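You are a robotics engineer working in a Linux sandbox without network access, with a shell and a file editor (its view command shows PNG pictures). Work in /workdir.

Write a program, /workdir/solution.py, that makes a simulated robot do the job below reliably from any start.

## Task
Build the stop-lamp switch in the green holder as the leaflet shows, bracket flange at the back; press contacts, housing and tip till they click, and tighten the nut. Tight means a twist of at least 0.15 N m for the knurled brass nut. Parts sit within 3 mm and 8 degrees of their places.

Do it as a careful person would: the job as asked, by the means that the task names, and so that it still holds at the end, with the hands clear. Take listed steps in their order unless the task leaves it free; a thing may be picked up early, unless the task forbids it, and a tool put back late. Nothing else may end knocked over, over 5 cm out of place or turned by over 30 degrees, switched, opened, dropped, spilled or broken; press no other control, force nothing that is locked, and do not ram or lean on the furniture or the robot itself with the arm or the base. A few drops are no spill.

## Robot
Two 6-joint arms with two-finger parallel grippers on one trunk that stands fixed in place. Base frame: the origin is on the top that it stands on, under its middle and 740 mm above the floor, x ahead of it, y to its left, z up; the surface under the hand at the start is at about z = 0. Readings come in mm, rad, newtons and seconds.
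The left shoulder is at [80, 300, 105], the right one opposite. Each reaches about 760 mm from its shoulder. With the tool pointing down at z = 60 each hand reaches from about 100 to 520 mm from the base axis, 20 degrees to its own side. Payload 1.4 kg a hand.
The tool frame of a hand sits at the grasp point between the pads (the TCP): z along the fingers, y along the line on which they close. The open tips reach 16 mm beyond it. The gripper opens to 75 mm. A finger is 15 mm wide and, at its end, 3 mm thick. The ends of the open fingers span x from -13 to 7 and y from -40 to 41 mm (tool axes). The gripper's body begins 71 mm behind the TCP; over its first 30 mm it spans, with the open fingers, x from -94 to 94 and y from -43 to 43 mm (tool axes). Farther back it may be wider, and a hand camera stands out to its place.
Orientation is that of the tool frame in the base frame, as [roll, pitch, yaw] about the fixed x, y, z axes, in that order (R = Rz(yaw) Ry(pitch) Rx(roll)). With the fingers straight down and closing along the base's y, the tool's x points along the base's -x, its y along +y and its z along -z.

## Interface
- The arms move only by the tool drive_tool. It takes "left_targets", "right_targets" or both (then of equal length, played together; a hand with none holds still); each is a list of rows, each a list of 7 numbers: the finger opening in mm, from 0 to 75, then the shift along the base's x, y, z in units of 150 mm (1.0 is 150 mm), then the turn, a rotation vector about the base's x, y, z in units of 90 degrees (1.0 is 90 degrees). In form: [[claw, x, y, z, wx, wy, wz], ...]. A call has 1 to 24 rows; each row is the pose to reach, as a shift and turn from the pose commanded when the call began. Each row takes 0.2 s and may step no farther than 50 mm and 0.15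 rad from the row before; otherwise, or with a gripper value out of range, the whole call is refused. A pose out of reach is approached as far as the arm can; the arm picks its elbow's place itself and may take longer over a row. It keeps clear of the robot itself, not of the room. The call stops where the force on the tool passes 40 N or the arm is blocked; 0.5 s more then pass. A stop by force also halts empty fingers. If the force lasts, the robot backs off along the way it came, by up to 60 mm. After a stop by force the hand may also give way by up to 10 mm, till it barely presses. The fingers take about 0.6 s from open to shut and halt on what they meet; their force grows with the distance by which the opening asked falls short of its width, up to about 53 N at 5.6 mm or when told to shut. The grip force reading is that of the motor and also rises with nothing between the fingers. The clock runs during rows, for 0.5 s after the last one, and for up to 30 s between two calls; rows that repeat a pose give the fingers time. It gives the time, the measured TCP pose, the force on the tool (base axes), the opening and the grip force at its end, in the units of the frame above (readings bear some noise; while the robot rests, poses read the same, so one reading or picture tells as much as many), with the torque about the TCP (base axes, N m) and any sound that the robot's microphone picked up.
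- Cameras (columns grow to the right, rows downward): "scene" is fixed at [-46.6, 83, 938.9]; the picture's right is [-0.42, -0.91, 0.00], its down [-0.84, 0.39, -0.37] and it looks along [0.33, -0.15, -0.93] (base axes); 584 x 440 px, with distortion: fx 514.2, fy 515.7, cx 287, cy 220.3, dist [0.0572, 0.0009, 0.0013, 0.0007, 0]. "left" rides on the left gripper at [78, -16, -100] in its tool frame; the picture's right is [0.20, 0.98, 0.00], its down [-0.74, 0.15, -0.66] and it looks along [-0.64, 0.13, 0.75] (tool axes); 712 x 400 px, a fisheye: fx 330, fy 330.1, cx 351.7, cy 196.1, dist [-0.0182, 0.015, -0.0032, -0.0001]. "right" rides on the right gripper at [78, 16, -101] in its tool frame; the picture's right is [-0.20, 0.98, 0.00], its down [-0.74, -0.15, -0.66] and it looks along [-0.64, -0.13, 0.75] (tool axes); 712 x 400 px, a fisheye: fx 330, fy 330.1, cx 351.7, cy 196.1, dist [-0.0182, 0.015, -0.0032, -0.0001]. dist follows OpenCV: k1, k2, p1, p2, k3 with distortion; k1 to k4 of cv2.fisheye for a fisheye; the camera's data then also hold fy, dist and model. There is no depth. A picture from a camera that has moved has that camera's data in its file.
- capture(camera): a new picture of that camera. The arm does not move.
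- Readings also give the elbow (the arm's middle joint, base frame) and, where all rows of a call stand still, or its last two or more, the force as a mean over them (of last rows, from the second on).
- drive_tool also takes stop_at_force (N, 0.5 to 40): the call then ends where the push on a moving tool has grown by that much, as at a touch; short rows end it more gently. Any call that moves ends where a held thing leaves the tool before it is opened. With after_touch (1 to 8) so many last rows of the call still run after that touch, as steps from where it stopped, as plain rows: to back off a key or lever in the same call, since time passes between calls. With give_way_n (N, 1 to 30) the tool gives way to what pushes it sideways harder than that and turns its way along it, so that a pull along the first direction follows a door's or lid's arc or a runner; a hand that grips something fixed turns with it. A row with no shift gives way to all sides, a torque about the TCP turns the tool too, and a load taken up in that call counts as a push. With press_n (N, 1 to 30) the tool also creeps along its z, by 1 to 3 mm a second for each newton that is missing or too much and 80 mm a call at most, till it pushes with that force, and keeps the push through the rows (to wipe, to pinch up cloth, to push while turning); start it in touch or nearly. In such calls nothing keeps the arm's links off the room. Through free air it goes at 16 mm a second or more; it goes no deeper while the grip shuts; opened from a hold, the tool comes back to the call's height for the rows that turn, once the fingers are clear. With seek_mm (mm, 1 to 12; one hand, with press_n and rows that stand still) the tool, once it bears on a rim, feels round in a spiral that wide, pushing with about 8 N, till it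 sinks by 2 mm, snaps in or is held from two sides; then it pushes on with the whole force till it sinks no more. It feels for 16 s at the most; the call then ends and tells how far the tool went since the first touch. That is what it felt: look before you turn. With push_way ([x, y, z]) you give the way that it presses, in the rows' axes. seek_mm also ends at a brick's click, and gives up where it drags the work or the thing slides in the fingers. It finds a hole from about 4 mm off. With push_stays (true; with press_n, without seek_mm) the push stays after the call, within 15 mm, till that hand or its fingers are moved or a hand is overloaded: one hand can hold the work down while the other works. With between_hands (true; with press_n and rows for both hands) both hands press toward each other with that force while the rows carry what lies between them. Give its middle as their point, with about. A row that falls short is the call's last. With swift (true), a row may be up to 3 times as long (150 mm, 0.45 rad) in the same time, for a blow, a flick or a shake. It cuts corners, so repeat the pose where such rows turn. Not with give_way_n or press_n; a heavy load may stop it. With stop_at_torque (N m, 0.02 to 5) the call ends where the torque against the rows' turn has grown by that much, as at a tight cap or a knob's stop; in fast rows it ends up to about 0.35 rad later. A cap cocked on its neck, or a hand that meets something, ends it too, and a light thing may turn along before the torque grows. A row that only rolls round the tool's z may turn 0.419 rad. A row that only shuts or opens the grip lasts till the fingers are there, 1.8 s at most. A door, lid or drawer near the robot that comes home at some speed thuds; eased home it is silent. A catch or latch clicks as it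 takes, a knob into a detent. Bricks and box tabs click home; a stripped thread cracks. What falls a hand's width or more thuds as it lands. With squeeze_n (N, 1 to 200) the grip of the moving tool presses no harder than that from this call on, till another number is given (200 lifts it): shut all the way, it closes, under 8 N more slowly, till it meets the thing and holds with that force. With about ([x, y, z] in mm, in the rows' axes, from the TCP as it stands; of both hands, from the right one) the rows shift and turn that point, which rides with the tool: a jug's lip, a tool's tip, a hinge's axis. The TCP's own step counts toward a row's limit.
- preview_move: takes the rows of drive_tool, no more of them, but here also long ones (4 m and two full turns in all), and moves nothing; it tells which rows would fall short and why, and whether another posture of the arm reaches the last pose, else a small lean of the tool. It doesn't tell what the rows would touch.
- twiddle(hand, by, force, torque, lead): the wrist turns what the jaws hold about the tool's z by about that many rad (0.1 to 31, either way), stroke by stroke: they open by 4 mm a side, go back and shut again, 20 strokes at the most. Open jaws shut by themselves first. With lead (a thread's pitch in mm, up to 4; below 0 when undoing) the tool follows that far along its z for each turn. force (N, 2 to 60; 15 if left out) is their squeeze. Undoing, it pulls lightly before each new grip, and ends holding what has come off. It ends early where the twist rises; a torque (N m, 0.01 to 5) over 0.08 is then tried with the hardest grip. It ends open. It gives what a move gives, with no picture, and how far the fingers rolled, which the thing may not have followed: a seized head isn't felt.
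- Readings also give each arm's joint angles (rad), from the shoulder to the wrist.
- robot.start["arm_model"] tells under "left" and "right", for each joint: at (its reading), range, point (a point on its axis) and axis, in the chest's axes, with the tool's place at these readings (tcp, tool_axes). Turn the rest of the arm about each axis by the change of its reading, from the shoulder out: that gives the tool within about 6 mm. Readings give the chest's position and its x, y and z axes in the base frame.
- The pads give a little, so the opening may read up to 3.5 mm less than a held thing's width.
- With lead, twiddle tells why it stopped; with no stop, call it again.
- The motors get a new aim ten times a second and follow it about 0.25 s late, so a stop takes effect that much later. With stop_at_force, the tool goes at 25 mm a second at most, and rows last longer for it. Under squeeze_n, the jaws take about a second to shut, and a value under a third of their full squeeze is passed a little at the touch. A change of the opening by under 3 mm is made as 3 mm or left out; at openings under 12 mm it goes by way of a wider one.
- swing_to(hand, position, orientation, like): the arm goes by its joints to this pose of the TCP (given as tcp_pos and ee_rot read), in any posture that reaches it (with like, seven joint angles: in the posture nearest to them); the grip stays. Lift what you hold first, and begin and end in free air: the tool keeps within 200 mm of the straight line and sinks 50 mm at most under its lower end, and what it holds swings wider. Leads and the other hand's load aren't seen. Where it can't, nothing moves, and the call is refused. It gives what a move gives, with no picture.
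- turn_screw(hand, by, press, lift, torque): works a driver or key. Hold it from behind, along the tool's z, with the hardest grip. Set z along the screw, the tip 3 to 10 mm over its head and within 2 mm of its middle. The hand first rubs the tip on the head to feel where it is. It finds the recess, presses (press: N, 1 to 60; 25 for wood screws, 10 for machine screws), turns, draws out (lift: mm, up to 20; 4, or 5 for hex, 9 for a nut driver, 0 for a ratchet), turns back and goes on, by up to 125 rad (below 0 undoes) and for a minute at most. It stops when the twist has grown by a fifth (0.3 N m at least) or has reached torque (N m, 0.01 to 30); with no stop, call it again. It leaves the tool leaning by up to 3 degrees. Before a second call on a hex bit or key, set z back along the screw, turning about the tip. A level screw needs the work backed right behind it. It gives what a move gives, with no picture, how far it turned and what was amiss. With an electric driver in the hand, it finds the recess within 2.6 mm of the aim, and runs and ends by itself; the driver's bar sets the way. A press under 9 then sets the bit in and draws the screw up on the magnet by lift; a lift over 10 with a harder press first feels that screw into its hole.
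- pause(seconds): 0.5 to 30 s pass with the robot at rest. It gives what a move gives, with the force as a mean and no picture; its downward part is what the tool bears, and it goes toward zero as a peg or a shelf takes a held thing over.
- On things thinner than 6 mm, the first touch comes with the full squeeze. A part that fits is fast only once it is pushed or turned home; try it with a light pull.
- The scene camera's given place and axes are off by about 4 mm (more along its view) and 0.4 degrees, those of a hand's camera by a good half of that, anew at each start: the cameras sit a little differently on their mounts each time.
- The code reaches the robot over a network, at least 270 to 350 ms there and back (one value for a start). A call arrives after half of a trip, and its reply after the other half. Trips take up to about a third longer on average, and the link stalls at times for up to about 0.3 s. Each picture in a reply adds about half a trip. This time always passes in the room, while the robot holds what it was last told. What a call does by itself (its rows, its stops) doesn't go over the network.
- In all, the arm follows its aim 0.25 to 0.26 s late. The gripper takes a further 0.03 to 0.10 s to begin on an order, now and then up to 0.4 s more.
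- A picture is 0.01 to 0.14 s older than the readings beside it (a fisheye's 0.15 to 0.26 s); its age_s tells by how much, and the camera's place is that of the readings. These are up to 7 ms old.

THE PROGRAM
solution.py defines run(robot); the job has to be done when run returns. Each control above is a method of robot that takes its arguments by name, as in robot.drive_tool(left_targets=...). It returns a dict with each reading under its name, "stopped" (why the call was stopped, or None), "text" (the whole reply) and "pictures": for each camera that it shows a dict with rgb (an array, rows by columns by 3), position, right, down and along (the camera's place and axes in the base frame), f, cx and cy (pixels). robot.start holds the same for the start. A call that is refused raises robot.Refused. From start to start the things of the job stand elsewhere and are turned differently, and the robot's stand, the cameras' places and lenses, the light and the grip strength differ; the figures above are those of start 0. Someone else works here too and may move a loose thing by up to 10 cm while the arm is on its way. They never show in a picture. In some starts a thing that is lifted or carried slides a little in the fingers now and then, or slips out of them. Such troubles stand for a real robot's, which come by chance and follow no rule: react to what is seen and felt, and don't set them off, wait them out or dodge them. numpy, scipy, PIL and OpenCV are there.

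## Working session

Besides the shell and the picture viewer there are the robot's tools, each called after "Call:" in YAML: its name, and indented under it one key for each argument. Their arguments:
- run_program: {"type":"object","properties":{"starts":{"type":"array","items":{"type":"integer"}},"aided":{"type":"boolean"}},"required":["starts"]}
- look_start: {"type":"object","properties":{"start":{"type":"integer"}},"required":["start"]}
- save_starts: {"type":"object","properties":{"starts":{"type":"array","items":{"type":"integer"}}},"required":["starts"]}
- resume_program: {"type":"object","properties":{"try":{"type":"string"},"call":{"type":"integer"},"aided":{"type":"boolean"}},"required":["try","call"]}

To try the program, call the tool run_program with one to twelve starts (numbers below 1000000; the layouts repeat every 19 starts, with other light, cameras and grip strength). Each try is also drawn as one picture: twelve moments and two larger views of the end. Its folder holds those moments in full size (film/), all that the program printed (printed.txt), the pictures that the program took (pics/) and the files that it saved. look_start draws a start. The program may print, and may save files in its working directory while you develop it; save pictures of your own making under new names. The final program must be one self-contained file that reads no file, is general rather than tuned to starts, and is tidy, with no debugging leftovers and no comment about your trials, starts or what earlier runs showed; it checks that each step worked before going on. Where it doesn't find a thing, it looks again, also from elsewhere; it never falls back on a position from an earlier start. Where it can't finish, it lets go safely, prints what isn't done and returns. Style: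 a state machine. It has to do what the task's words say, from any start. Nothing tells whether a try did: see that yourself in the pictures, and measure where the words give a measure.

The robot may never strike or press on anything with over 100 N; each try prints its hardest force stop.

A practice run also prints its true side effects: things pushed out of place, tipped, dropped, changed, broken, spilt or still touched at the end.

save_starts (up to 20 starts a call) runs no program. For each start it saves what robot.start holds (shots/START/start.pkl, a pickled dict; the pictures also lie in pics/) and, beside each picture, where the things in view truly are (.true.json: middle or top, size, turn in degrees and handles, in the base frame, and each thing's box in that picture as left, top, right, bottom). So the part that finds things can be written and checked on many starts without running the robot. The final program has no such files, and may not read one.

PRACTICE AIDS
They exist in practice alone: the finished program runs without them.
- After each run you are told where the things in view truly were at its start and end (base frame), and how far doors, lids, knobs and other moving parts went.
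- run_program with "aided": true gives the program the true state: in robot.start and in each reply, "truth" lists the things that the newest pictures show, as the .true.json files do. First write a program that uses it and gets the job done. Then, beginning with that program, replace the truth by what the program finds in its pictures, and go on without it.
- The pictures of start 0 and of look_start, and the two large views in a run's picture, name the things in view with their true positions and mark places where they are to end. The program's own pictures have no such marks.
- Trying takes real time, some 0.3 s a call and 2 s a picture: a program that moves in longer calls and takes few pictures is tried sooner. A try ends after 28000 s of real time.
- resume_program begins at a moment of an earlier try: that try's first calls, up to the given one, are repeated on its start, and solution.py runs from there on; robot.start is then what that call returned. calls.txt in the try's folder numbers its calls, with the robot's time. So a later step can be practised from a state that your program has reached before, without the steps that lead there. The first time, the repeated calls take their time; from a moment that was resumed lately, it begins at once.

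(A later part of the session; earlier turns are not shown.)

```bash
    points = [(view_merit(view, kind, point), point) for view in views for point in seeds(bench, view, kind, name)]
    kept = []
    for merit, point in sorted(points, key=lambda p: -p[0]):
        if merit > 0.3 and all(norm(point - other) > 4 + 0.25 * kind.size for other in kept):
            kept.append(point)
    return kept


def sighting(bench, views, kind, name, point, rests, levels=None):
    """The thing's best pose near a point, scored in the two pictures that show it best."""
    ranked = sorted(views, key=lambda view: -view_merit(view, kind, point))[:2]
    ranked = [view for view in ranked if view_merit(view, kind, point) > 0.3]
    if not ranked:
        return 0.0, None
    score, place = Finder(bench, ranked[0], kind, name, point, 3 + 0.25 * kind.size).best(rests, levels)
    if len(ranked) > 1 and score > 0.25:
        finder = Finder(bench, ranked[1], kind, name, carry(place, kind.centre), 2.5)
        score = 0.6 * score + 0.4 * finder.judge(finder.slide(place)[1])[0]
    return score, place


def locate(bench, views, kind, name, any_rest=False):
    """Searches the pictures for a thing; its pose, or None."""
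    found = [sighting(bench, views, kind, name, carry(home, kind.centre), [pose()], [home[2, 3]])
             for home in homes(bench, kind)]
    rests = kind.rests[:1] if kind.grips else [pose()]
    if any_rest:
        rests = [rest for rest in kind.rests if steadiness(kind, rest) > 0.09]
    if max([0] + [score for score, _ in found]) < 0.7:
        found += [sighting(bench, views, kind, name, point, rests, None if kind.grips else [0.0])
                  for point in clusters(bench, views, kind, name)]
    taken = [place[:3, 3] for key, (shape, place) in bench.things.items() if key != name and shape is kind.shape]
    found = [f for f in found if f[0] > 0 and all(norm(f[1][:3, 3] - other) > 8 for other in taken)]
    found.sort(key=lambda f: -f[0])
    note("locate", name, len(found), [(round(s, 2), show_pose(bench, p)) for s, p in found[:3]])  # dev
    return found[0][1] if found and found[0][0] > 0.55 else None
'''
s=s.replace('''        if 0.035 < share < 1.6 and not bench.floor.beyond[bench.floor.cell(point)]:''','''        near = -30 < point[0] < bench.holder[0, 3] + 230 and abs(point[1] - bench.holder[1, 3] + 20) < 380
        if 0.035 < share < 1.6 and near and not bench.floor.beyond[bench.floor.cell(point)]:''')
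open('/workdir/src/f_find.py','w').write(s)
EOF
cat > src/i_job.py <<'EOF'


# ---------------------------------------------------------------------------- the leaflet

class Step:
    """One part of the leaflet: its seat on its host and the gates that it passes on the way there.

    A gate is a height on the part's axis and a point of another thing that it has to meet.
    """

    def __init__(self, name, kind, host, seat, gates, drop=0.0, push=0.0, squeeze=25):
        self.name, self.kind, self.host, self.seat, self.gates = name, KINDS[kind], host, seat, gates
        self.drop, self.push, self.squeeze = drop, push, squeeze


PLUNGER_TOP, NECK_TOP = ("plunger", (0, 0, 41)), ("housing", (0, 0, 51))
STEPS = [
    Step("base", "base", "holder", (0, 0, 11), [(0, "holder", (0, 0, 23))], drop=1.5),
    Step("right contact", "contact", "base", (0, -8.95, 2.4), [(0, "base", (0, -8.95, 18.9))], push=28, squeeze=50),
    Step("left contact", "contact", "base", (0, 8.95, 2.4), [(0, "base", (0, 8.95, 18.9))], push=28, squeeze=50),
    Step("spring", "spring", "base", (0, 0, 18.9), [(0, "base", (0, 0, 28))], drop=4.5),
    Step("slider", "slider", "spring", (0, 0, 7), [(0, "spring", (0, 0, 13.9))], drop=1.5),
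    Step("plunger", "plunger", "slider", (0, 0, 9.4), [(0, "slider", (0, 0, 15.9))]),
    Step("housing", "housing", "base", (0, 0, 14.4), [(0, *PLUNGER_TOP), (33, *PLUNGER_TOP), (0, "base", (0, 0, 18.9))],
         push=28, squeeze=50),
    Step("bracket", "bracket", "housing", (0, 0, 34.9), [(0, *PLUNGER_TOP), (0, *NECK_TOP)], drop=1.5),
    Step("washer", "washer", "housing", (0, 0, 36.9), [(0, *PLUNGER_TOP), (0, *NECK_TOP)], drop=6),
    Step("nut", "nut", "housing", (0, 0, 49.5), [(0, *PLUNGER_TOP), (0, *NECK_TOP)]),
    Step("tip", "tip", "plunger", (0, 0, 34), [(0, *PLUNGER_TOP)], push=28, squeeze=40)]
SEARCH_ORDER = ["housing", "tip", "base", "right contact", "left contact", "slider", "bracket", "nut",
                "plunger", "spring", "washer"]


# ---------------------------------------------------------------------------- the job

class Job:
    """The state machine. Each state is a method that returns the next state."""

    MOST_TRIES = 8

    def __init__(self, robot):
        self.bench = Bench(robot)
        self.todo, self.done = list(STEPS), []
        self.tries = 0
        self.hold = self.target = self.grip = None
        self.watching = False

    def run(self, state=None):
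        state = state or self.set_up
        while state is not None:
            checkpoint(self, state)  # dev
            try:
                state = state()
            except (Stopped, Trouble) as trouble:
                print(f"{self.step.name}: {trouble}")
                state = self.recover

    @property
    def step(self):
        return self.todo[0]

    # ------------------------------------------------------------------------ states

    def set_up(self):
        bench = self.bench
        fit_mounts(bench)
        above = bench.look_from_above()
        bench.put("holder", HOLDER, holder_candidates(above)[0][1])
        self.map_floor([above, View(bench.robot.start["pictures"]["scene"])])
        self.views = []
        for arm in (bench.left, bench.right):
            views = calibrate(bench, arm)
            if len(views) < 4:
                raise Trouble("the hand cameras don't find the holder")
            self.map_floor(views)
            self.views += views + sweep(bench, arm)
            if arm is bench.left:
                bench.go(arm, bench.parking(arm))
        return self.survey

    def survey(self):
        bench, views = self.bench, self.views
        self.map_floor(views)
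        for name in ("rack", "stand"):
            place = locate(bench, views, KINDS[name], name)
            if place is not None:
                place = pose(place[:3, 3] * [1, 1, 0], turn(Z * heading(place[:3, 0])))
                near = [view for view in views if view.registered and view_merit(view, KINDS[name], place[:3, 3]) > 0.4]
                bench.put(name, KINDS[name].shape, fit_thing(near, KINDS[name].shape, place, lying_flat(3, 0.05)).pose)
        for step in sorted(STEPS, key=lambda step: SEARCH_ORDER.index(step.name)):
            place = locate(bench, views, step.kind, step.name)
            if place is not None:
                bench.put(step.name, step.kind.shape, place)
        self.map_floor([])
        self.views, bench.ceiling = [], 45
        return self.next_part

    def next_part(self):
        self.tries = 0
        return self.find if self.todo else self.finish

    def find(self):
        """Makes sure that the step's part has a known pose."""
        bench, step = self.bench, self.step
        self.tries += 1
        if self.tries > self.MOST_TRIES:
            return self.finish
        if step.name not in bench.things:
            self.search()
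        return self.plan

    def plan(self):
        """Chooses the hand, the grip and whether the part has to be put down on the way."""
        bench, step = self.bench, self.step
        source = Site(step.name, step.kind, bench.things[step.name][1], 26, taking=True)
        seat = self.seat_site()
        cost, holds = cheapest_move(bench, bench.right, source, [seat])
        for arm in (bench.right, bench.left):
            if cost > STOPOVER_COST + 3:
                other = cheapest_move(bench, arm, source, stopovers(bench, arm, seat), cost)
                cost, holds = min((cost, holds), other, key=lambda move: move[0])
        if holds is None:
            raise Trouble("no grip fits")
        self.hold, self.target = holds[0], None if holds[1].site is seat else holds[1].site
        note("plan", round(cost, 2), *[show_hold(bench, hold) for hold in holds])  # dev
        return self.take

    def take(self):
        bench, step, hold, arm = self.bench, self.step, self.hold, self.hold.arm
        arm.grip = hold.opening
        self.approach(arm, hold.tool, hold.site.lift)
        top = carry(hold.place, step.kind.corners)[:, 2].max() - carry(hold.tool, FINGER_ENDS)[:, 2].min()
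        for lift in (top + 5, 0, 0):
            place = self.sight(arm)
            if place is None:
                del bench.things[step.name]
                self.withdraw(arm)
                return self.find
            bench.put(step.name, step.kind.shape, place)
            tool = place @ hold.twin @ hold.grip.pose
            if norm(gap(tool, hold.tool) * [1, 1, 1, 25, 25, 25]) > 6:
                self.withdraw(arm)
                return self.find
            arm.glide(shifted(tool, lift * Z))
            arm.trim(shifted(tool, lift * Z))
            note("take", lift, show(gap(shifted(tool, lift * Z), arm.tool)))  # dev
        arm.set_grip(0, squeeze_n=step.squeeze)
        note("shut", arm.opening, hold.grip.width, arm.reply[arm.side + "_gripper_force"])  # dev
        bench.held[arm.side] = (step.kind.shape, inverse(arm.tool) @ place @ hold.twin)
        del bench.things[step.name]
        arm.glide(shifted(arm.tool, hold.site.lift * Z))
        if not self.weigh(arm, [bench.look(arm)]):
            raise Trouble("it didn't come up with the fingers")
        return self.carry

    def carry(self):
        """Chooses how to set the part down, with the grip that the hand really has."""
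        bench, arm = self.bench, self.hold.arm
        grip, seat = Grip(inverse(bench.held[arm.side][1]), self.hold.grip.width), self.seat_site()
        for sites in (lambda: [self.target or seat], lambda: stopovers(bench, arm, seat)):
            holds = cheapest(bench, [(site.onward, [ends]) for site in sites()
                                     for ends in site.holds(arm, [grip]).values()])[1]
            if holds is not None:
                self.hold = holds[0]
                note("carry", show_hold(bench, self.hold))  # dev
                return self.align if self.hold.site is seat else self.put_down
        raise Trouble("there is no way to set it down")

    def put_down(self):
        bench, step, hold, arm = self.bench, self.step, self.hold, self.hold.arm
        self.approach(arm, hold.tool, hold.site.lift)
        self.weigh(arm, [bench.look(arm)])
        self.move_part(shifted(hold.place, 5 * Z), trim=True)
        self.sink([shifted(hold.place, rise * Z) for rise in (3, 1.5, 0, -1.5, -3) if rise >= hold.drop - 3 * (not hold.drop)])
        self.let_go(hold.place)
        return self.find

    def align(self):
        bench, step, hold = self.bench, self.step, self.hold
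        self.approach(bench.right, hold.tool, hold.site.lift)
        busy = [bench.right.reach(shifted(hold.tool, lift * Z)) for lift in (hold.site.lift, 0)] + [bench.right.joints]
        posture = watch_posture(bench, step.kind.shape, shifted(hold.place, hold.site.lift * Z), busy)
        self.watching = posture is not None and (posture is bench.left.joints or bench.go(bench.left, posture))
        for above in (9, 3.5):
            self.observe()
            rise, place = self.gates()[0]
            self.move_part(shifted(place, above * Z), trim=True)
        return self.insert

    def insert(self):
        step, hold, arm = self.step, self.hold, self.bench.right
        last = None
        for index, (rise, place) in enumerate(self.gates()):
            if last is not None and last - rise > 5:
                if not self.sink([shifted(place, above * Z) for above in np.arange(3, last - rise, 3.5)[::-1]]):
                    raise Trouble("it jams on the way in")
            if last is None or last - rise > 5:
                self.observe()
                place = self.gates()[index][1]
                self.move_part(shifted(place, 2 * Z), trim=True)
            if not self.sink([shifted(place, -below * Z) for below in (0, 1.5, 3) if below < rise - 1]):
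                raise Trouble("it jams at the entry")
            last = rise - 3
        seat = self.seat() @ hold.twin
        end = hold.drop or -2.5
        self.sink([shifted(seat, rise * Z) for rise in np.arange(end, last, 2)[::-1]])
        note("sunk to", show(gap(self.part(), seat)))  # dev
        return self.press if step.push else self.release

    def press(self):
        step, arm = self.step, self.bench.right
        rest = arm.command
        for force in np.arange(4, step.push + 1, 4):
            command = rest + arm.load(-force * Z)
            arm.send([(arm.command + command) / 2, command, command, command])
            note("press", force, arm.force, show(gap(self.part(), self.seat() @ self.hold.twin)), heard(arm.reply))  # dev
            if "click" in heard(arm.reply):
                break
        arm.send([rest + share * (arm.command - rest) for share in (0.75, 0.5, 0.25, 0, 0)])
        return self.release

    def release(self):
        self.let_go(self.seat())
        return self.check

    def check(self):
        bench, step = self.bench, self.step
        views = self.watch()
        seat = self.seat()
        fit = fit_thing(views, step.kind.shape, seat, stiffness(2.5, self.spreads(0.06)), bench.near(seat[:3, 3], 60, (step.name,)))
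        note("check", round(fit.agreement, 2), fit.count, show(gap(fit.pose, seat)), show_pose(bench, fit.pose))  # dev
        snap(self, views, [(step.kind.shape, fit.pose)])  # dev
        bench.put(step.name, step.kind.shape, fit.pose)
        self.done.append(self.todo.pop(0).name)
        return self.next_part

    def recover(self):
        return self.finish

    def finish(self):
        return None

    # ------------------------------------------------------------------------ looking

    def map_floor(self, views):
        bench = self.bench
        for view in views:
            bench.floor.carve(view)
        for thing in bench.things.values():
            bench.floor.explain(*thing)
        bench.floor.update(bench.holder[0, 3] + 50)

    def search(self):
        bench, step = self.bench, self.step
        views = []
        for arm in (bench.right, bench.left):
            arm.grip = 14.0
            views += sweep(bench, arm)
            place = locate(bench, views, step.kind, step.name, any_rest=True)
            if place is not None:
                bench.put(step.name, step.kind.shape, place)
                return
        raise Trouble("it is nowhere to be seen")

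    def sight(self, arm):
        """The pose of the step's part in a new picture, if it still lies about where it lay."""
        bench, step = self.bench, self.step
        view, old = bench.look(arm), bench.things[step.name][1]
        register(bench, view)
        finder = Finder(bench, view, step.kind, step.name, carry(old, step.kind.centre), 5)
        score, place = finder.judge(finder.slide(old)[1])
        middle = carry(place, step.kind.centre)
        place = shifted(place, view.at_height(view.project(middle), carry(old, step.kind.centre)[2]) - middle)
        note("sight", round(score, 2), show(gap(place, old)))  # dev
        snap(self, [view], [(step.kind.shape, place)])  # dev
        return place if score > 0.45 else None

    def spreads(self, tilt):
        return [tilt, tilt, tilt if self.step.kind.fold else 0.002]

    def weigh(self, arm, views):
        """Measures how the part sits in the fingers; False if it isn't there."""
        bench, step = self.bench, self.step
        tool, place = arm.tool, arm.tool @ bench.held[arm.side][1]
        firmness = stiffness([2, 0.6, 2], [0.02, 0.05, 0.02], tool[:3, :3])
        fit = fit_thing(views, step.kind.shape, place, firmness, bench.near(place[:3, 3], 90))
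        note("weigh", len(views), round(fit.agreement, 2), fit.count, show(gap(inverse(tool) @ fit.pose, inverse(tool) @ place)), arm.opening)  # dev
        snap(self, views, [(step.kind.shape, fit.pose)])  # dev
        bench.held[arm.side] = (step.kind.shape, inverse(tool) @ fit.pose)
        return fit.agreement > 0.35

    def watch(self):
        """Pictures of the holder from the right hand and, if it is there, from the left."""
        bench, views = self.bench, []
        for arm in (bench.right, bench.left)[:1 + self.watching]:
            view = bench.look(arm)
            if register(bench, view, ("holder",)) or arm is bench.right:
                views.append(view)
        return views

    def observe(self):
        """Measures the held part and the parts that it has to meet."""
        bench, step = self.bench, self.step
        views = self.watch()
        for name in {step.host} | {gate[1] for gate in step.gates}:
            if name != "holder":
                shape, place = bench.things[name]
                others = bench.near(place[:3, 3], 90, (name,)) + bench.loads()
                fit = fit_thing(views, shape, place, stiffness([0.4, 0.4, 0.2], 0.01), others, NARROW)
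                note("host", name, round(fit.agreement, 2), fit.count, show(gap(fit.pose, place)))  # dev
                bench.put(name, shape, fit.pose)
        if not self.weigh(bench.right, views):
            raise Trouble("it isn't between the fingers")

    # ------------------------------------------------------------------------ where the part belongs

    def seat(self):
        """The pose in which the step's part belongs, on its host as that stands."""
        things = self.bench.things
        frame = things["housing" if "housing" in self.done else "base" if self.done else "holder"][1]
        yaw = heading(self.bench.holder[:3, 0])
        yaw += wrap(heading(frame[:3, 0]) - yaw, np.pi)
        return pose(self.point_of(self.step.host, self.step.seat), turn(Z * yaw))

    def point_of(self, name, point):
        return carry(self.bench.things[name][1], point)

    def gates(self):
        """For each gate, how far above the seat the part meets it, and the part's pose there."""
        seat, result = self.seat(), []
        for height, name, point in self.step.gates:
            place = pose(self.point_of(name, point) - height * Z, seat[:3, :3])
            result.append((place[2, 3] - seat[2, 3], place @ (self.hold.twin if self.hold else np.eye(4))))
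        return result

    def seat_site(self):
        step, seat = self.step, self.seat()
        rise = self.point_of(*step.gates[0][1:])[2] - seat[2, 3]
        return Site(step.name, step.kind, seat, rise + 9, step.drop, lean_cost=3 if step.push else 1.5)

    # ------------------------------------------------------------------------ moving

    def part(self):
        arm = self.hold.arm
        return arm.tool @ self.bench.held[arm.side][1]

    def approach(self, arm, tool, lift):
        """Goes through free air to a posture well above a pose of the tool."""
        bench, over = self.bench, arm.reach(shifted(tool, lift * Z))
        rise = max(14, bench.ceiling + 16 - carry(shifted(tool, lift * Z), FINGER_ENDS)[:, 2].min())
        goal = None if over is None else bench.raised(arm, over, rise)
        if goal is None or not bench.go(arm, goal):
            raise Trouble("the way there is blocked")

    def withdraw(self, arm, least=0):
        """Lifts the hand straight up, clear of what stands round it."""
        bench = self.bench
        ends = carry(arm.tool, FINGER_ENDS)
        tops = [carry(place, np.vstack(shape.corners))[:, 2].max()
                for shape, place in bench.near(ends.mean(axis=0), 25, ("mast",))]
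        rise = max([bench.ceiling] + tops) + 12 - ends[:, 2].min()
        arm.glide(shifted(arm.tool, max(rise, least) * Z))

    def move_part(self, place, trim=False):
        arm = self.hold.arm
        seat = self.bench.held[arm.side][1]
        arm.glide(place @ inverse(seat))
        if trim:
            arm.trim(place @ inverse(seat), seat[:3, 3])
        note("move", show(gap(place, self.part())), arm.force, heard(arm.reply))  # dev

    def sink(self, places):
        """Lowers the part through some poses; False where something holds it up."""
        arm = self.hold.arm
        for place in places:
            self.move_part(place)
            lag = self.part()[2, 3] - place[2, 3]
            if lag > 1.3:
                return False
        return True

    def let_go(self, place):
        bench, arm = self.bench, self.hold.arm
        arm.set_grip(self.hold.opening)
        del bench.held[arm.side]
        bench.put(self.step.name, self.step.kind.shape, place)
        self.withdraw(arm, 15)


def heard(reply):
    return " ".join(line for line in reply["text"].splitlines() if "sound" in line or "click" in line)


def run(robot):
    Job(robot).run()
EOF
cat > exp/devtail.py <<'EOF'


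# ---- development tail (not part of the final program)
import pickle, os, sys, time, io, traceback
np.set_printoptions(precision=2, suppress=True, linewidth=200)
_log = None
class Dev: calls = 0; n = 0; state = ""; job = None; stop = None; ck = 0; snaps = True; truth = None
def note(*a):
    global _log
    if _log is None: _log = open(Dev.logname if hasattr(Dev, "logname") else "log.txt", "a")
    _log.write(f"[{Dev.calls}] " + " ".join(str(x) for x in a) + "\n"); _log.flush()
def show(g): return "(" + " ".join("%.1f" % v for v in g[:3]) + " | " + " ".join("%.1f" % v for v in g[3:] / DEG) + ")"
def show_pose(bench, p):
    q = inverse(bench.holder) @ p
    return "<%.1f %.1f %.1f t%.0f y%.0f>" % (*q[:3, 3], np.arccos(np.clip(q[2, 2], -1, 1)) / DEG, heading(q[:3, 0]) / DEG)
def show_hold(bench, h):
    t = h.tool
    return "{%s %s c%.1f lean%.0f close%.0f w%.1f open%.1f drop%.1f tip%s}" % (h.arm.side, show_pose(bench, h.place), h.cost, np.arccos(min(1, -t[2, 2])) / DEG, heading(t[:3, 1]) / DEG, h.grip.width, h.opening, h.drop, carry(h.grip.pose, TIP * Z).round(1))
def overlay(view, things, centre, half, size=300, others=()):
    sc = size / (2 * half); c = view.project(centre); x0, y0 = c - half
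    M = np.array([[sc, 0, -x0 * sc], [0, sc, -y0 * sc]])
    o = cv2.warpAffine(view.rgb[..., ::-1], M, (size, size), flags=cv2.INTER_CUBIC); raw = o.copy()
    for s, t in things:
        p, _ = view.seen_edges(s, t, others)
        for u in view.project(carry(t, p)) @ M[:, :2].T + M[:, 2]: cv2.circle(o, (int(u[0] * 8), int(u[1] * 8)), 7, (0, 0, 255), -1, cv2.LINE_AA, 3)
    return np.vstack([raw, o])
def view_data(v):
    return dict(rgb=v.rgb, f=v.focal[0], fy=v.focal[1], cx=v.middle[0], cy=v.middle[1], dist=v.dist, model="fisheye" if v.fisheye else "x",
                position=v.pose[:3, 3], right=v.pose[:3, 0], down=v.pose[:3, 1], along=v.pose[:3, 2])
def snap(job, views, things):
    if not Dev.snaps: return
    os.makedirs("snap", exist_ok=True); shape, place = things[0]
    c = carry(place, np.vstack(shape.corners)); mid = (c.min(0) + c.max(0)) / 2; r = max(14, 0.75 * norm(np.ptp(c, axis=0)))
    others = [t for t in job.bench.near(mid, 90) if t[0] is not shape or norm(t[1][:3, 3] - place[:3, 3]) > 8]
    name = "snap/%04d_%s_%s" % (Dev.calls, job.step.name.replace(" ", ""), Dev.state)
    cv2.imwrite(name + ".jpg", np.hstack([overlay(v, things, mid, r * v.scale_at(mid), others=others) for v in views]), [1, 90])
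    dump(dict(views=views, things=dict(job.bench.things), part=things[0], held=dict(job.bench.held)), name + ".pkl")
def _registry():
    g = globals(); reg = {}
    for k, v in list(g.items()):
        if isinstance(v, Shape) or (isinstance(v, type) and v.__module__ == Shape.__module__): reg[k] = v
    for k, K in KINDS.items():
        reg["kind " + k] = K; reg.setdefault("shape " + k, K.shape)
    for s in STEPS: reg["step " + s.name] = s
    return reg
class _P(pickle.Pickler):
    def __init__(s, f, arms=True): super().__init__(f); s.ids = {id(v): k for k, v in reversed(_registry().items())}; s.arms = arms
    def persistent_id(s, o):
        if isinstance(o, Proxy): return "robot"
        if isinstance(o, Arm) and not s.arms: return "none"
        if isinstance(o, View): return ("view", view_data(o), {k: v for k, v in o.__dict__.items() if k not in ("tints", "rgb", "blind")})
        return s.ids.get(id(o))
class _U(pickle.Unpickler):
    def persistent_load(s, k):
        if k == "robot": return s.robot
        if k == "none": return None
        if isinstance(k, tuple):
            v = View(k[1]); v.__dict__.update(k[2]); return v
        return s.reg[k]
def dump(o, path, arms=False):
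    with open(path, "wb") as f: _P(f, arms).dump(o)
def load(path, robot=None):
    u = _U(open(path, "rb")); u.robot = robot; u.reg = _registry(); return u.load()
class Done(BaseException): pass
def checkpoint(job, state):
    Dev.state = state.__name__; Dev.job = job
    name = job.todo[0].name.replace(" ", "") if job.todo else "end"
    note("==", Dev.state, name, "t=%.0f cpu=%.0f" % (job.bench.right.reply["t"], time.process_time()))
    if Dev.snaps:
        os.makedirs("ck", exist_ok=True)
        dump(dict(job=job, state=Dev.state, calls=Dev.calls), "ck/%04d_%s_%s.pkl" % (Dev.calls, name, Dev.state), True)
    if Dev.stop and Dev.stop(name, Dev.state): raise Done()
class Proxy:
    def __init__(s, robot): s.r, s.start, s.Refused = robot, robot.start, robot.Refused
    def __getattr__(s, k):
        f = getattr(s.r, k)
        def call(**kw):
            Dev.calls += 1
            r = f(**kw)
            if r.get("stopped"): note("STOPPED", k, r["stopped"])
            extra = {a: b for a, b in r.items() if not a.startswith(("left_", "right_", "chest", "right joints", "left joints")) and a not in ("t", "text", "pictures", "stopped", "truth")}
            if extra: note("EXTRA", k, extra)
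            return r
        return call
def run(robot):
    cfg = {}
    exec(open("/workdir/exp/cfg.py").read(), globals(), cfg)
    Dev.stop = cfg.get("stop"); p = Proxy(robot)
    try:
        if "arm_model" not in robot.start or robot.start["t"] > 0:
            d = load(cfg["resume"], p); job = d["job"]; Dev.calls = d["calls"]
            if "hook" in cfg: cfg["hook"](job)
            job.run(getattr(job, cfg.get("state") or d["state"]))
        else:
            Job(p).run()
    except Done: pass
    except Exception:
        note(traceback.format_exc()); print(traceback.format_exc()[-900:])
EOF
cat > exp/cfg.py <<'EOF'
stop = lambda name, state: name == "spring"
EOF
cat > dev.py <<'EOF'
import glob,pickle,json,sys,time
for f in sorted(glob.glob('/workdir/src/*.py'))+['/workdir/exp/devtail.py']: exec(compile(open(f).read(),f,'exec'))
from tools import grid
Dev.logname='/dev/stdout';Dev.snaps=False
def note(*a): print(*a)
def truth(n):
    T={}
    for f in glob.glob(f'/workdir/shots/{n%19}/pics/*.true.json'):
        for t in json.load(open(f))['things']: T[t['name'].split()[-1] if 'switch plunger' not in t['name'] else 'x']=t
    return T
EOF
cat > t.py <<'EOF'
from dev import *
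class Stub:
    def __init__(s,start): s.start=start
def make_view(d,b):
    v=View(d);v.pose=d['pose'];v.joints=d['joints'];v.registered=d['registered']
    if d['side']: v.arm=getattr(b,d['side']);v.hand=list(zip([FINGER,FINGER,CARRIAGE],d['hand']))
    return v
for n in map(int,sys.argv[1:]):
    st=pickle.load(open(f'runs/005_start{n}/state.pkl','rb'));j=Job(Stub(st['start']));b=j.bench;b.put('holder',HOLDER,st['holder']);b.floor.free=st['free']
    for a in(b.left,b.right):
        d=dict(st['arms'][a.side]);a.true.errors=d.pop('errors');a.__dict__.update(d)
    j.views=[make_view(d,b) for d in st['views']][1:]
    t=time.time();j.survey();print('survey',time.time()-t)
    for s in STEPS:
        t=time.time()
        try: j.plan()
        except (Trouble,KeyError) as e: print('trouble',e)
        print('   ',s.name,'%.1f'%(time.time()-t))
        j.hold=None
        b.put(s.name,s.kind.shape,j.seat());j.done.append(j.todo.pop(0).name)
EOF
python3 t.py 0
```

```text
locate rack 8 [(0.79, '<-54.8 132.7 -1.4 t2 y179>'), (0.77, '<-54.7 145.3 -1.1 t2 y-0>'), (0.62, '<-57.0 -136.5 -0.2 t0 y-0>')]
locate stand 7 [(0.87, '<-54.2 -134.5 -1.1 t1 y0>'), (0.82, '<-56.2 -134.7 -0.7 t3 y-1>'), (0.45, '<177.8 360.6 0.0 t1 y1>')]
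locate housing 1 [(0.82, '<-19.5 -240.1 0.0 t0 y89>')]
locate tip 1 [(0.85, '<109.7 -192.3 -0.1 t1 y-0>')]
locate base 24 [(0.85, '<7.4 122.1 -0.1 t0 y42>'), (0.49, '<78.0 302.0 -0.1 t2 y119>'), (0.45, '<-4.0 299.7 0.0 t1 y80>')]
locate right contact 2 [(0.77, '<-55.0 138.8 5.9 t0 y0>'), (0.32, '<-44.0 83.4 5.8 t0 y90>')]
locate left contact 14 [(0.74, '<-51.8 177.5 0.0 t0 y-0>'), (0.73, '<-51.6 177.5 0.0 t0 y-0>'), (0.72, '<-51.6 177.5 -0.0 t0 y-0>')]
locate slider 13 [(0.78, '<31.0 -61.9 0.3 t0 y49>'), (0.41, '<-168.6 -228.2 -0.0 t0 y40>'), (0.4, '<-101.6 -40.5 0.0 t1 y17>')]
locate bracket 5 [(0.8, '<-99.3 -34.0 7.9 t34 y109>'), (0.34, '<-164.1 -227.4 7.7 t34 y70>'), (0.23, '<-47.7 -105.3 28.0 t1 y2>')]
locate nut 12 [(0.76, '<-163.4 -228.3 -0.2 t1 y-0>'), (0.22, '<-68.6 184.9 -0.0 t0 y-0>'), (0.18, '<-100.6 -35.9 0.0 t0 y-0>')]
locate plunger 31 [(0.79, '<-21.7 66.1 0.0 t0 y-0>'), (0.32, '<-25.5 12.9 -0.0 t1 y-0>'), (0.31, '<166.2 -134.6 -0.0 t0 y-0>')]
locate spring 100 [(0.73, '<-5.8 55.8 -0.2 t0 y-0>'), (0.42, '<-61.7 296.8 -0.2 t0 y-0>'), (0.42, '<20.5 37.0 -0.2 t0 y-0>')]
locate washer 46 [(0.55, '<-52.5 -142.8 4.7 t0 y-0>'), (0.55, '<-52.5 -142.8 4.7 t0 y-0>'), (0.55, '<-52.5 -142.8 4.8 t0 y-0>')]
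survey 35.03742265701294
plan 1.41 {right <7.4 122.1 -0.1 t0 y42> c0.0 lean0 close42 w28.1 open37.1 drop0.0 tip[ 0.  -0.8 11. ]} {right <0.0 0.0 11.0 t0 y180> c1.0 lean0 close-180 w28.1 open33.1 drop1.5 tip[ 0.  -0.8 11. ]}
    base 1.3
plan 0.0 {right <-55.0 138.8 5.9 t0 y-180> c0.0 lean0 close-180 w9.6 open18.6 drop0.0 tip[ 0.  -0.8 19.5]} {right <-0.0 -9.0 13.4 t0 y180> c0.0 lean0 close-180 w9.6 open14.6 drop0.0 tip[ 0.  -0.8 19.5]}
    right contact 0.2
plan 2.23 {right <-51.8 177.5 0.0 t0 y180> c0.5 lean7 close180 w9.6 open18.6 drop0.0 tip[ 0.  -0.9 23.2]} {right <-0.0 8.9 13.4 t0 y180> c0.3 lean8 close-180 w9.6 open14.6 drop0.0 tip[ 0.  -0.9 23.2]}
    left contact 0.7
plan 2.66 {right <-5.8 55.8 -0.2 t0 y30> c0.3 lean0 close30 w8.2 open17.2 drop0.0 tip[ 0.  -0.8  9.1]} {right <-0.0 -0.0 29.9 t0 y180> c0.8 lean0 close-180 w8.2 open13.2 drop3.0 tip[ 0.  -0.8  9.1]}
    spring 80.0
plan 0.01 {right <31.0 -61.9 0.3 t0 y49> c0.0 lean0 close49 w15.0 open24.0 drop0.0 tip[ 0.  -0.8  6.5]} {right <-0.0 -0.0 36.9 t0 y90> c0.0 lean0 close90 w15.0 open20.0 drop0.0 tip[ 0.  -0.8  6.5]}
    slider 0.1
plan 0.0 {right <-21.7 66.1 0.0 t0 y120> c0.0 lean0 close120 w5.5 open14.5 drop0.0 tip[ 0.  -0.8 26.5]} {right <-0.0 -0.0 46.3 t0 y30> c0.0 lean0 close30 w5.5 open10.5 drop0.0 tip[ 0.  -0.8 26.5]}
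    plunger 0.3
plan 0.11 {right <-19.5 -240.1 0.0 t0 y89> c0.0 lean0 close89 w28.2 open37.2 drop0.0 tip[ 0.  -0.8 20.5]} {right <-0.0 -0.0 25.4 t0 y180> c0.1 lean0 close-180 w28.2 open33.2 drop0.0 tip[ 0.  -0.8 20.5]}
    housing 0.1
plan 4.05 {right <-99.3 -34.0 7.9 t34 y109> c1.1 lean27 close-161 w26.0 open35.0 drop0.0 tip[15.7  0.   0. ]} {right <-0.0 -0.0 60.3 t0 y-0> c1.4 lean8 close90 w26.0 open31.0 drop1.5 tip[15.7  0.   0. ]}
    bracket 2.1
trouble 'washer'
    washer 0.0
plan 0.88 {right <-163.4 -228.3 -0.2 t1 y45> c0.9 lean1 close45 w23.9 open32.9 drop0.0 tip[ 0.  -0.8  1.5]} {right <-0.0 -0.0 74.9 t0 y30> c0.0 lean0 close30 w23.9 open28.9 drop0.0 tip[ 0.  -0.8  1.5]}
    nut 2.7
plan 0.4 {right <109.7 -192.3 -0.1 t1 y45> c0.0 lean1 close45 w13.2 open22.2 drop0.0 tip[ 0.  -0.8  5. ]} {right <-0.0 -0.0 80.3 t0 y30> c0.0 lean0 close30 w13.2 open18.2 drop0.0 tip[ 0.  -0.8  5. ]}
    tip 1.4
```

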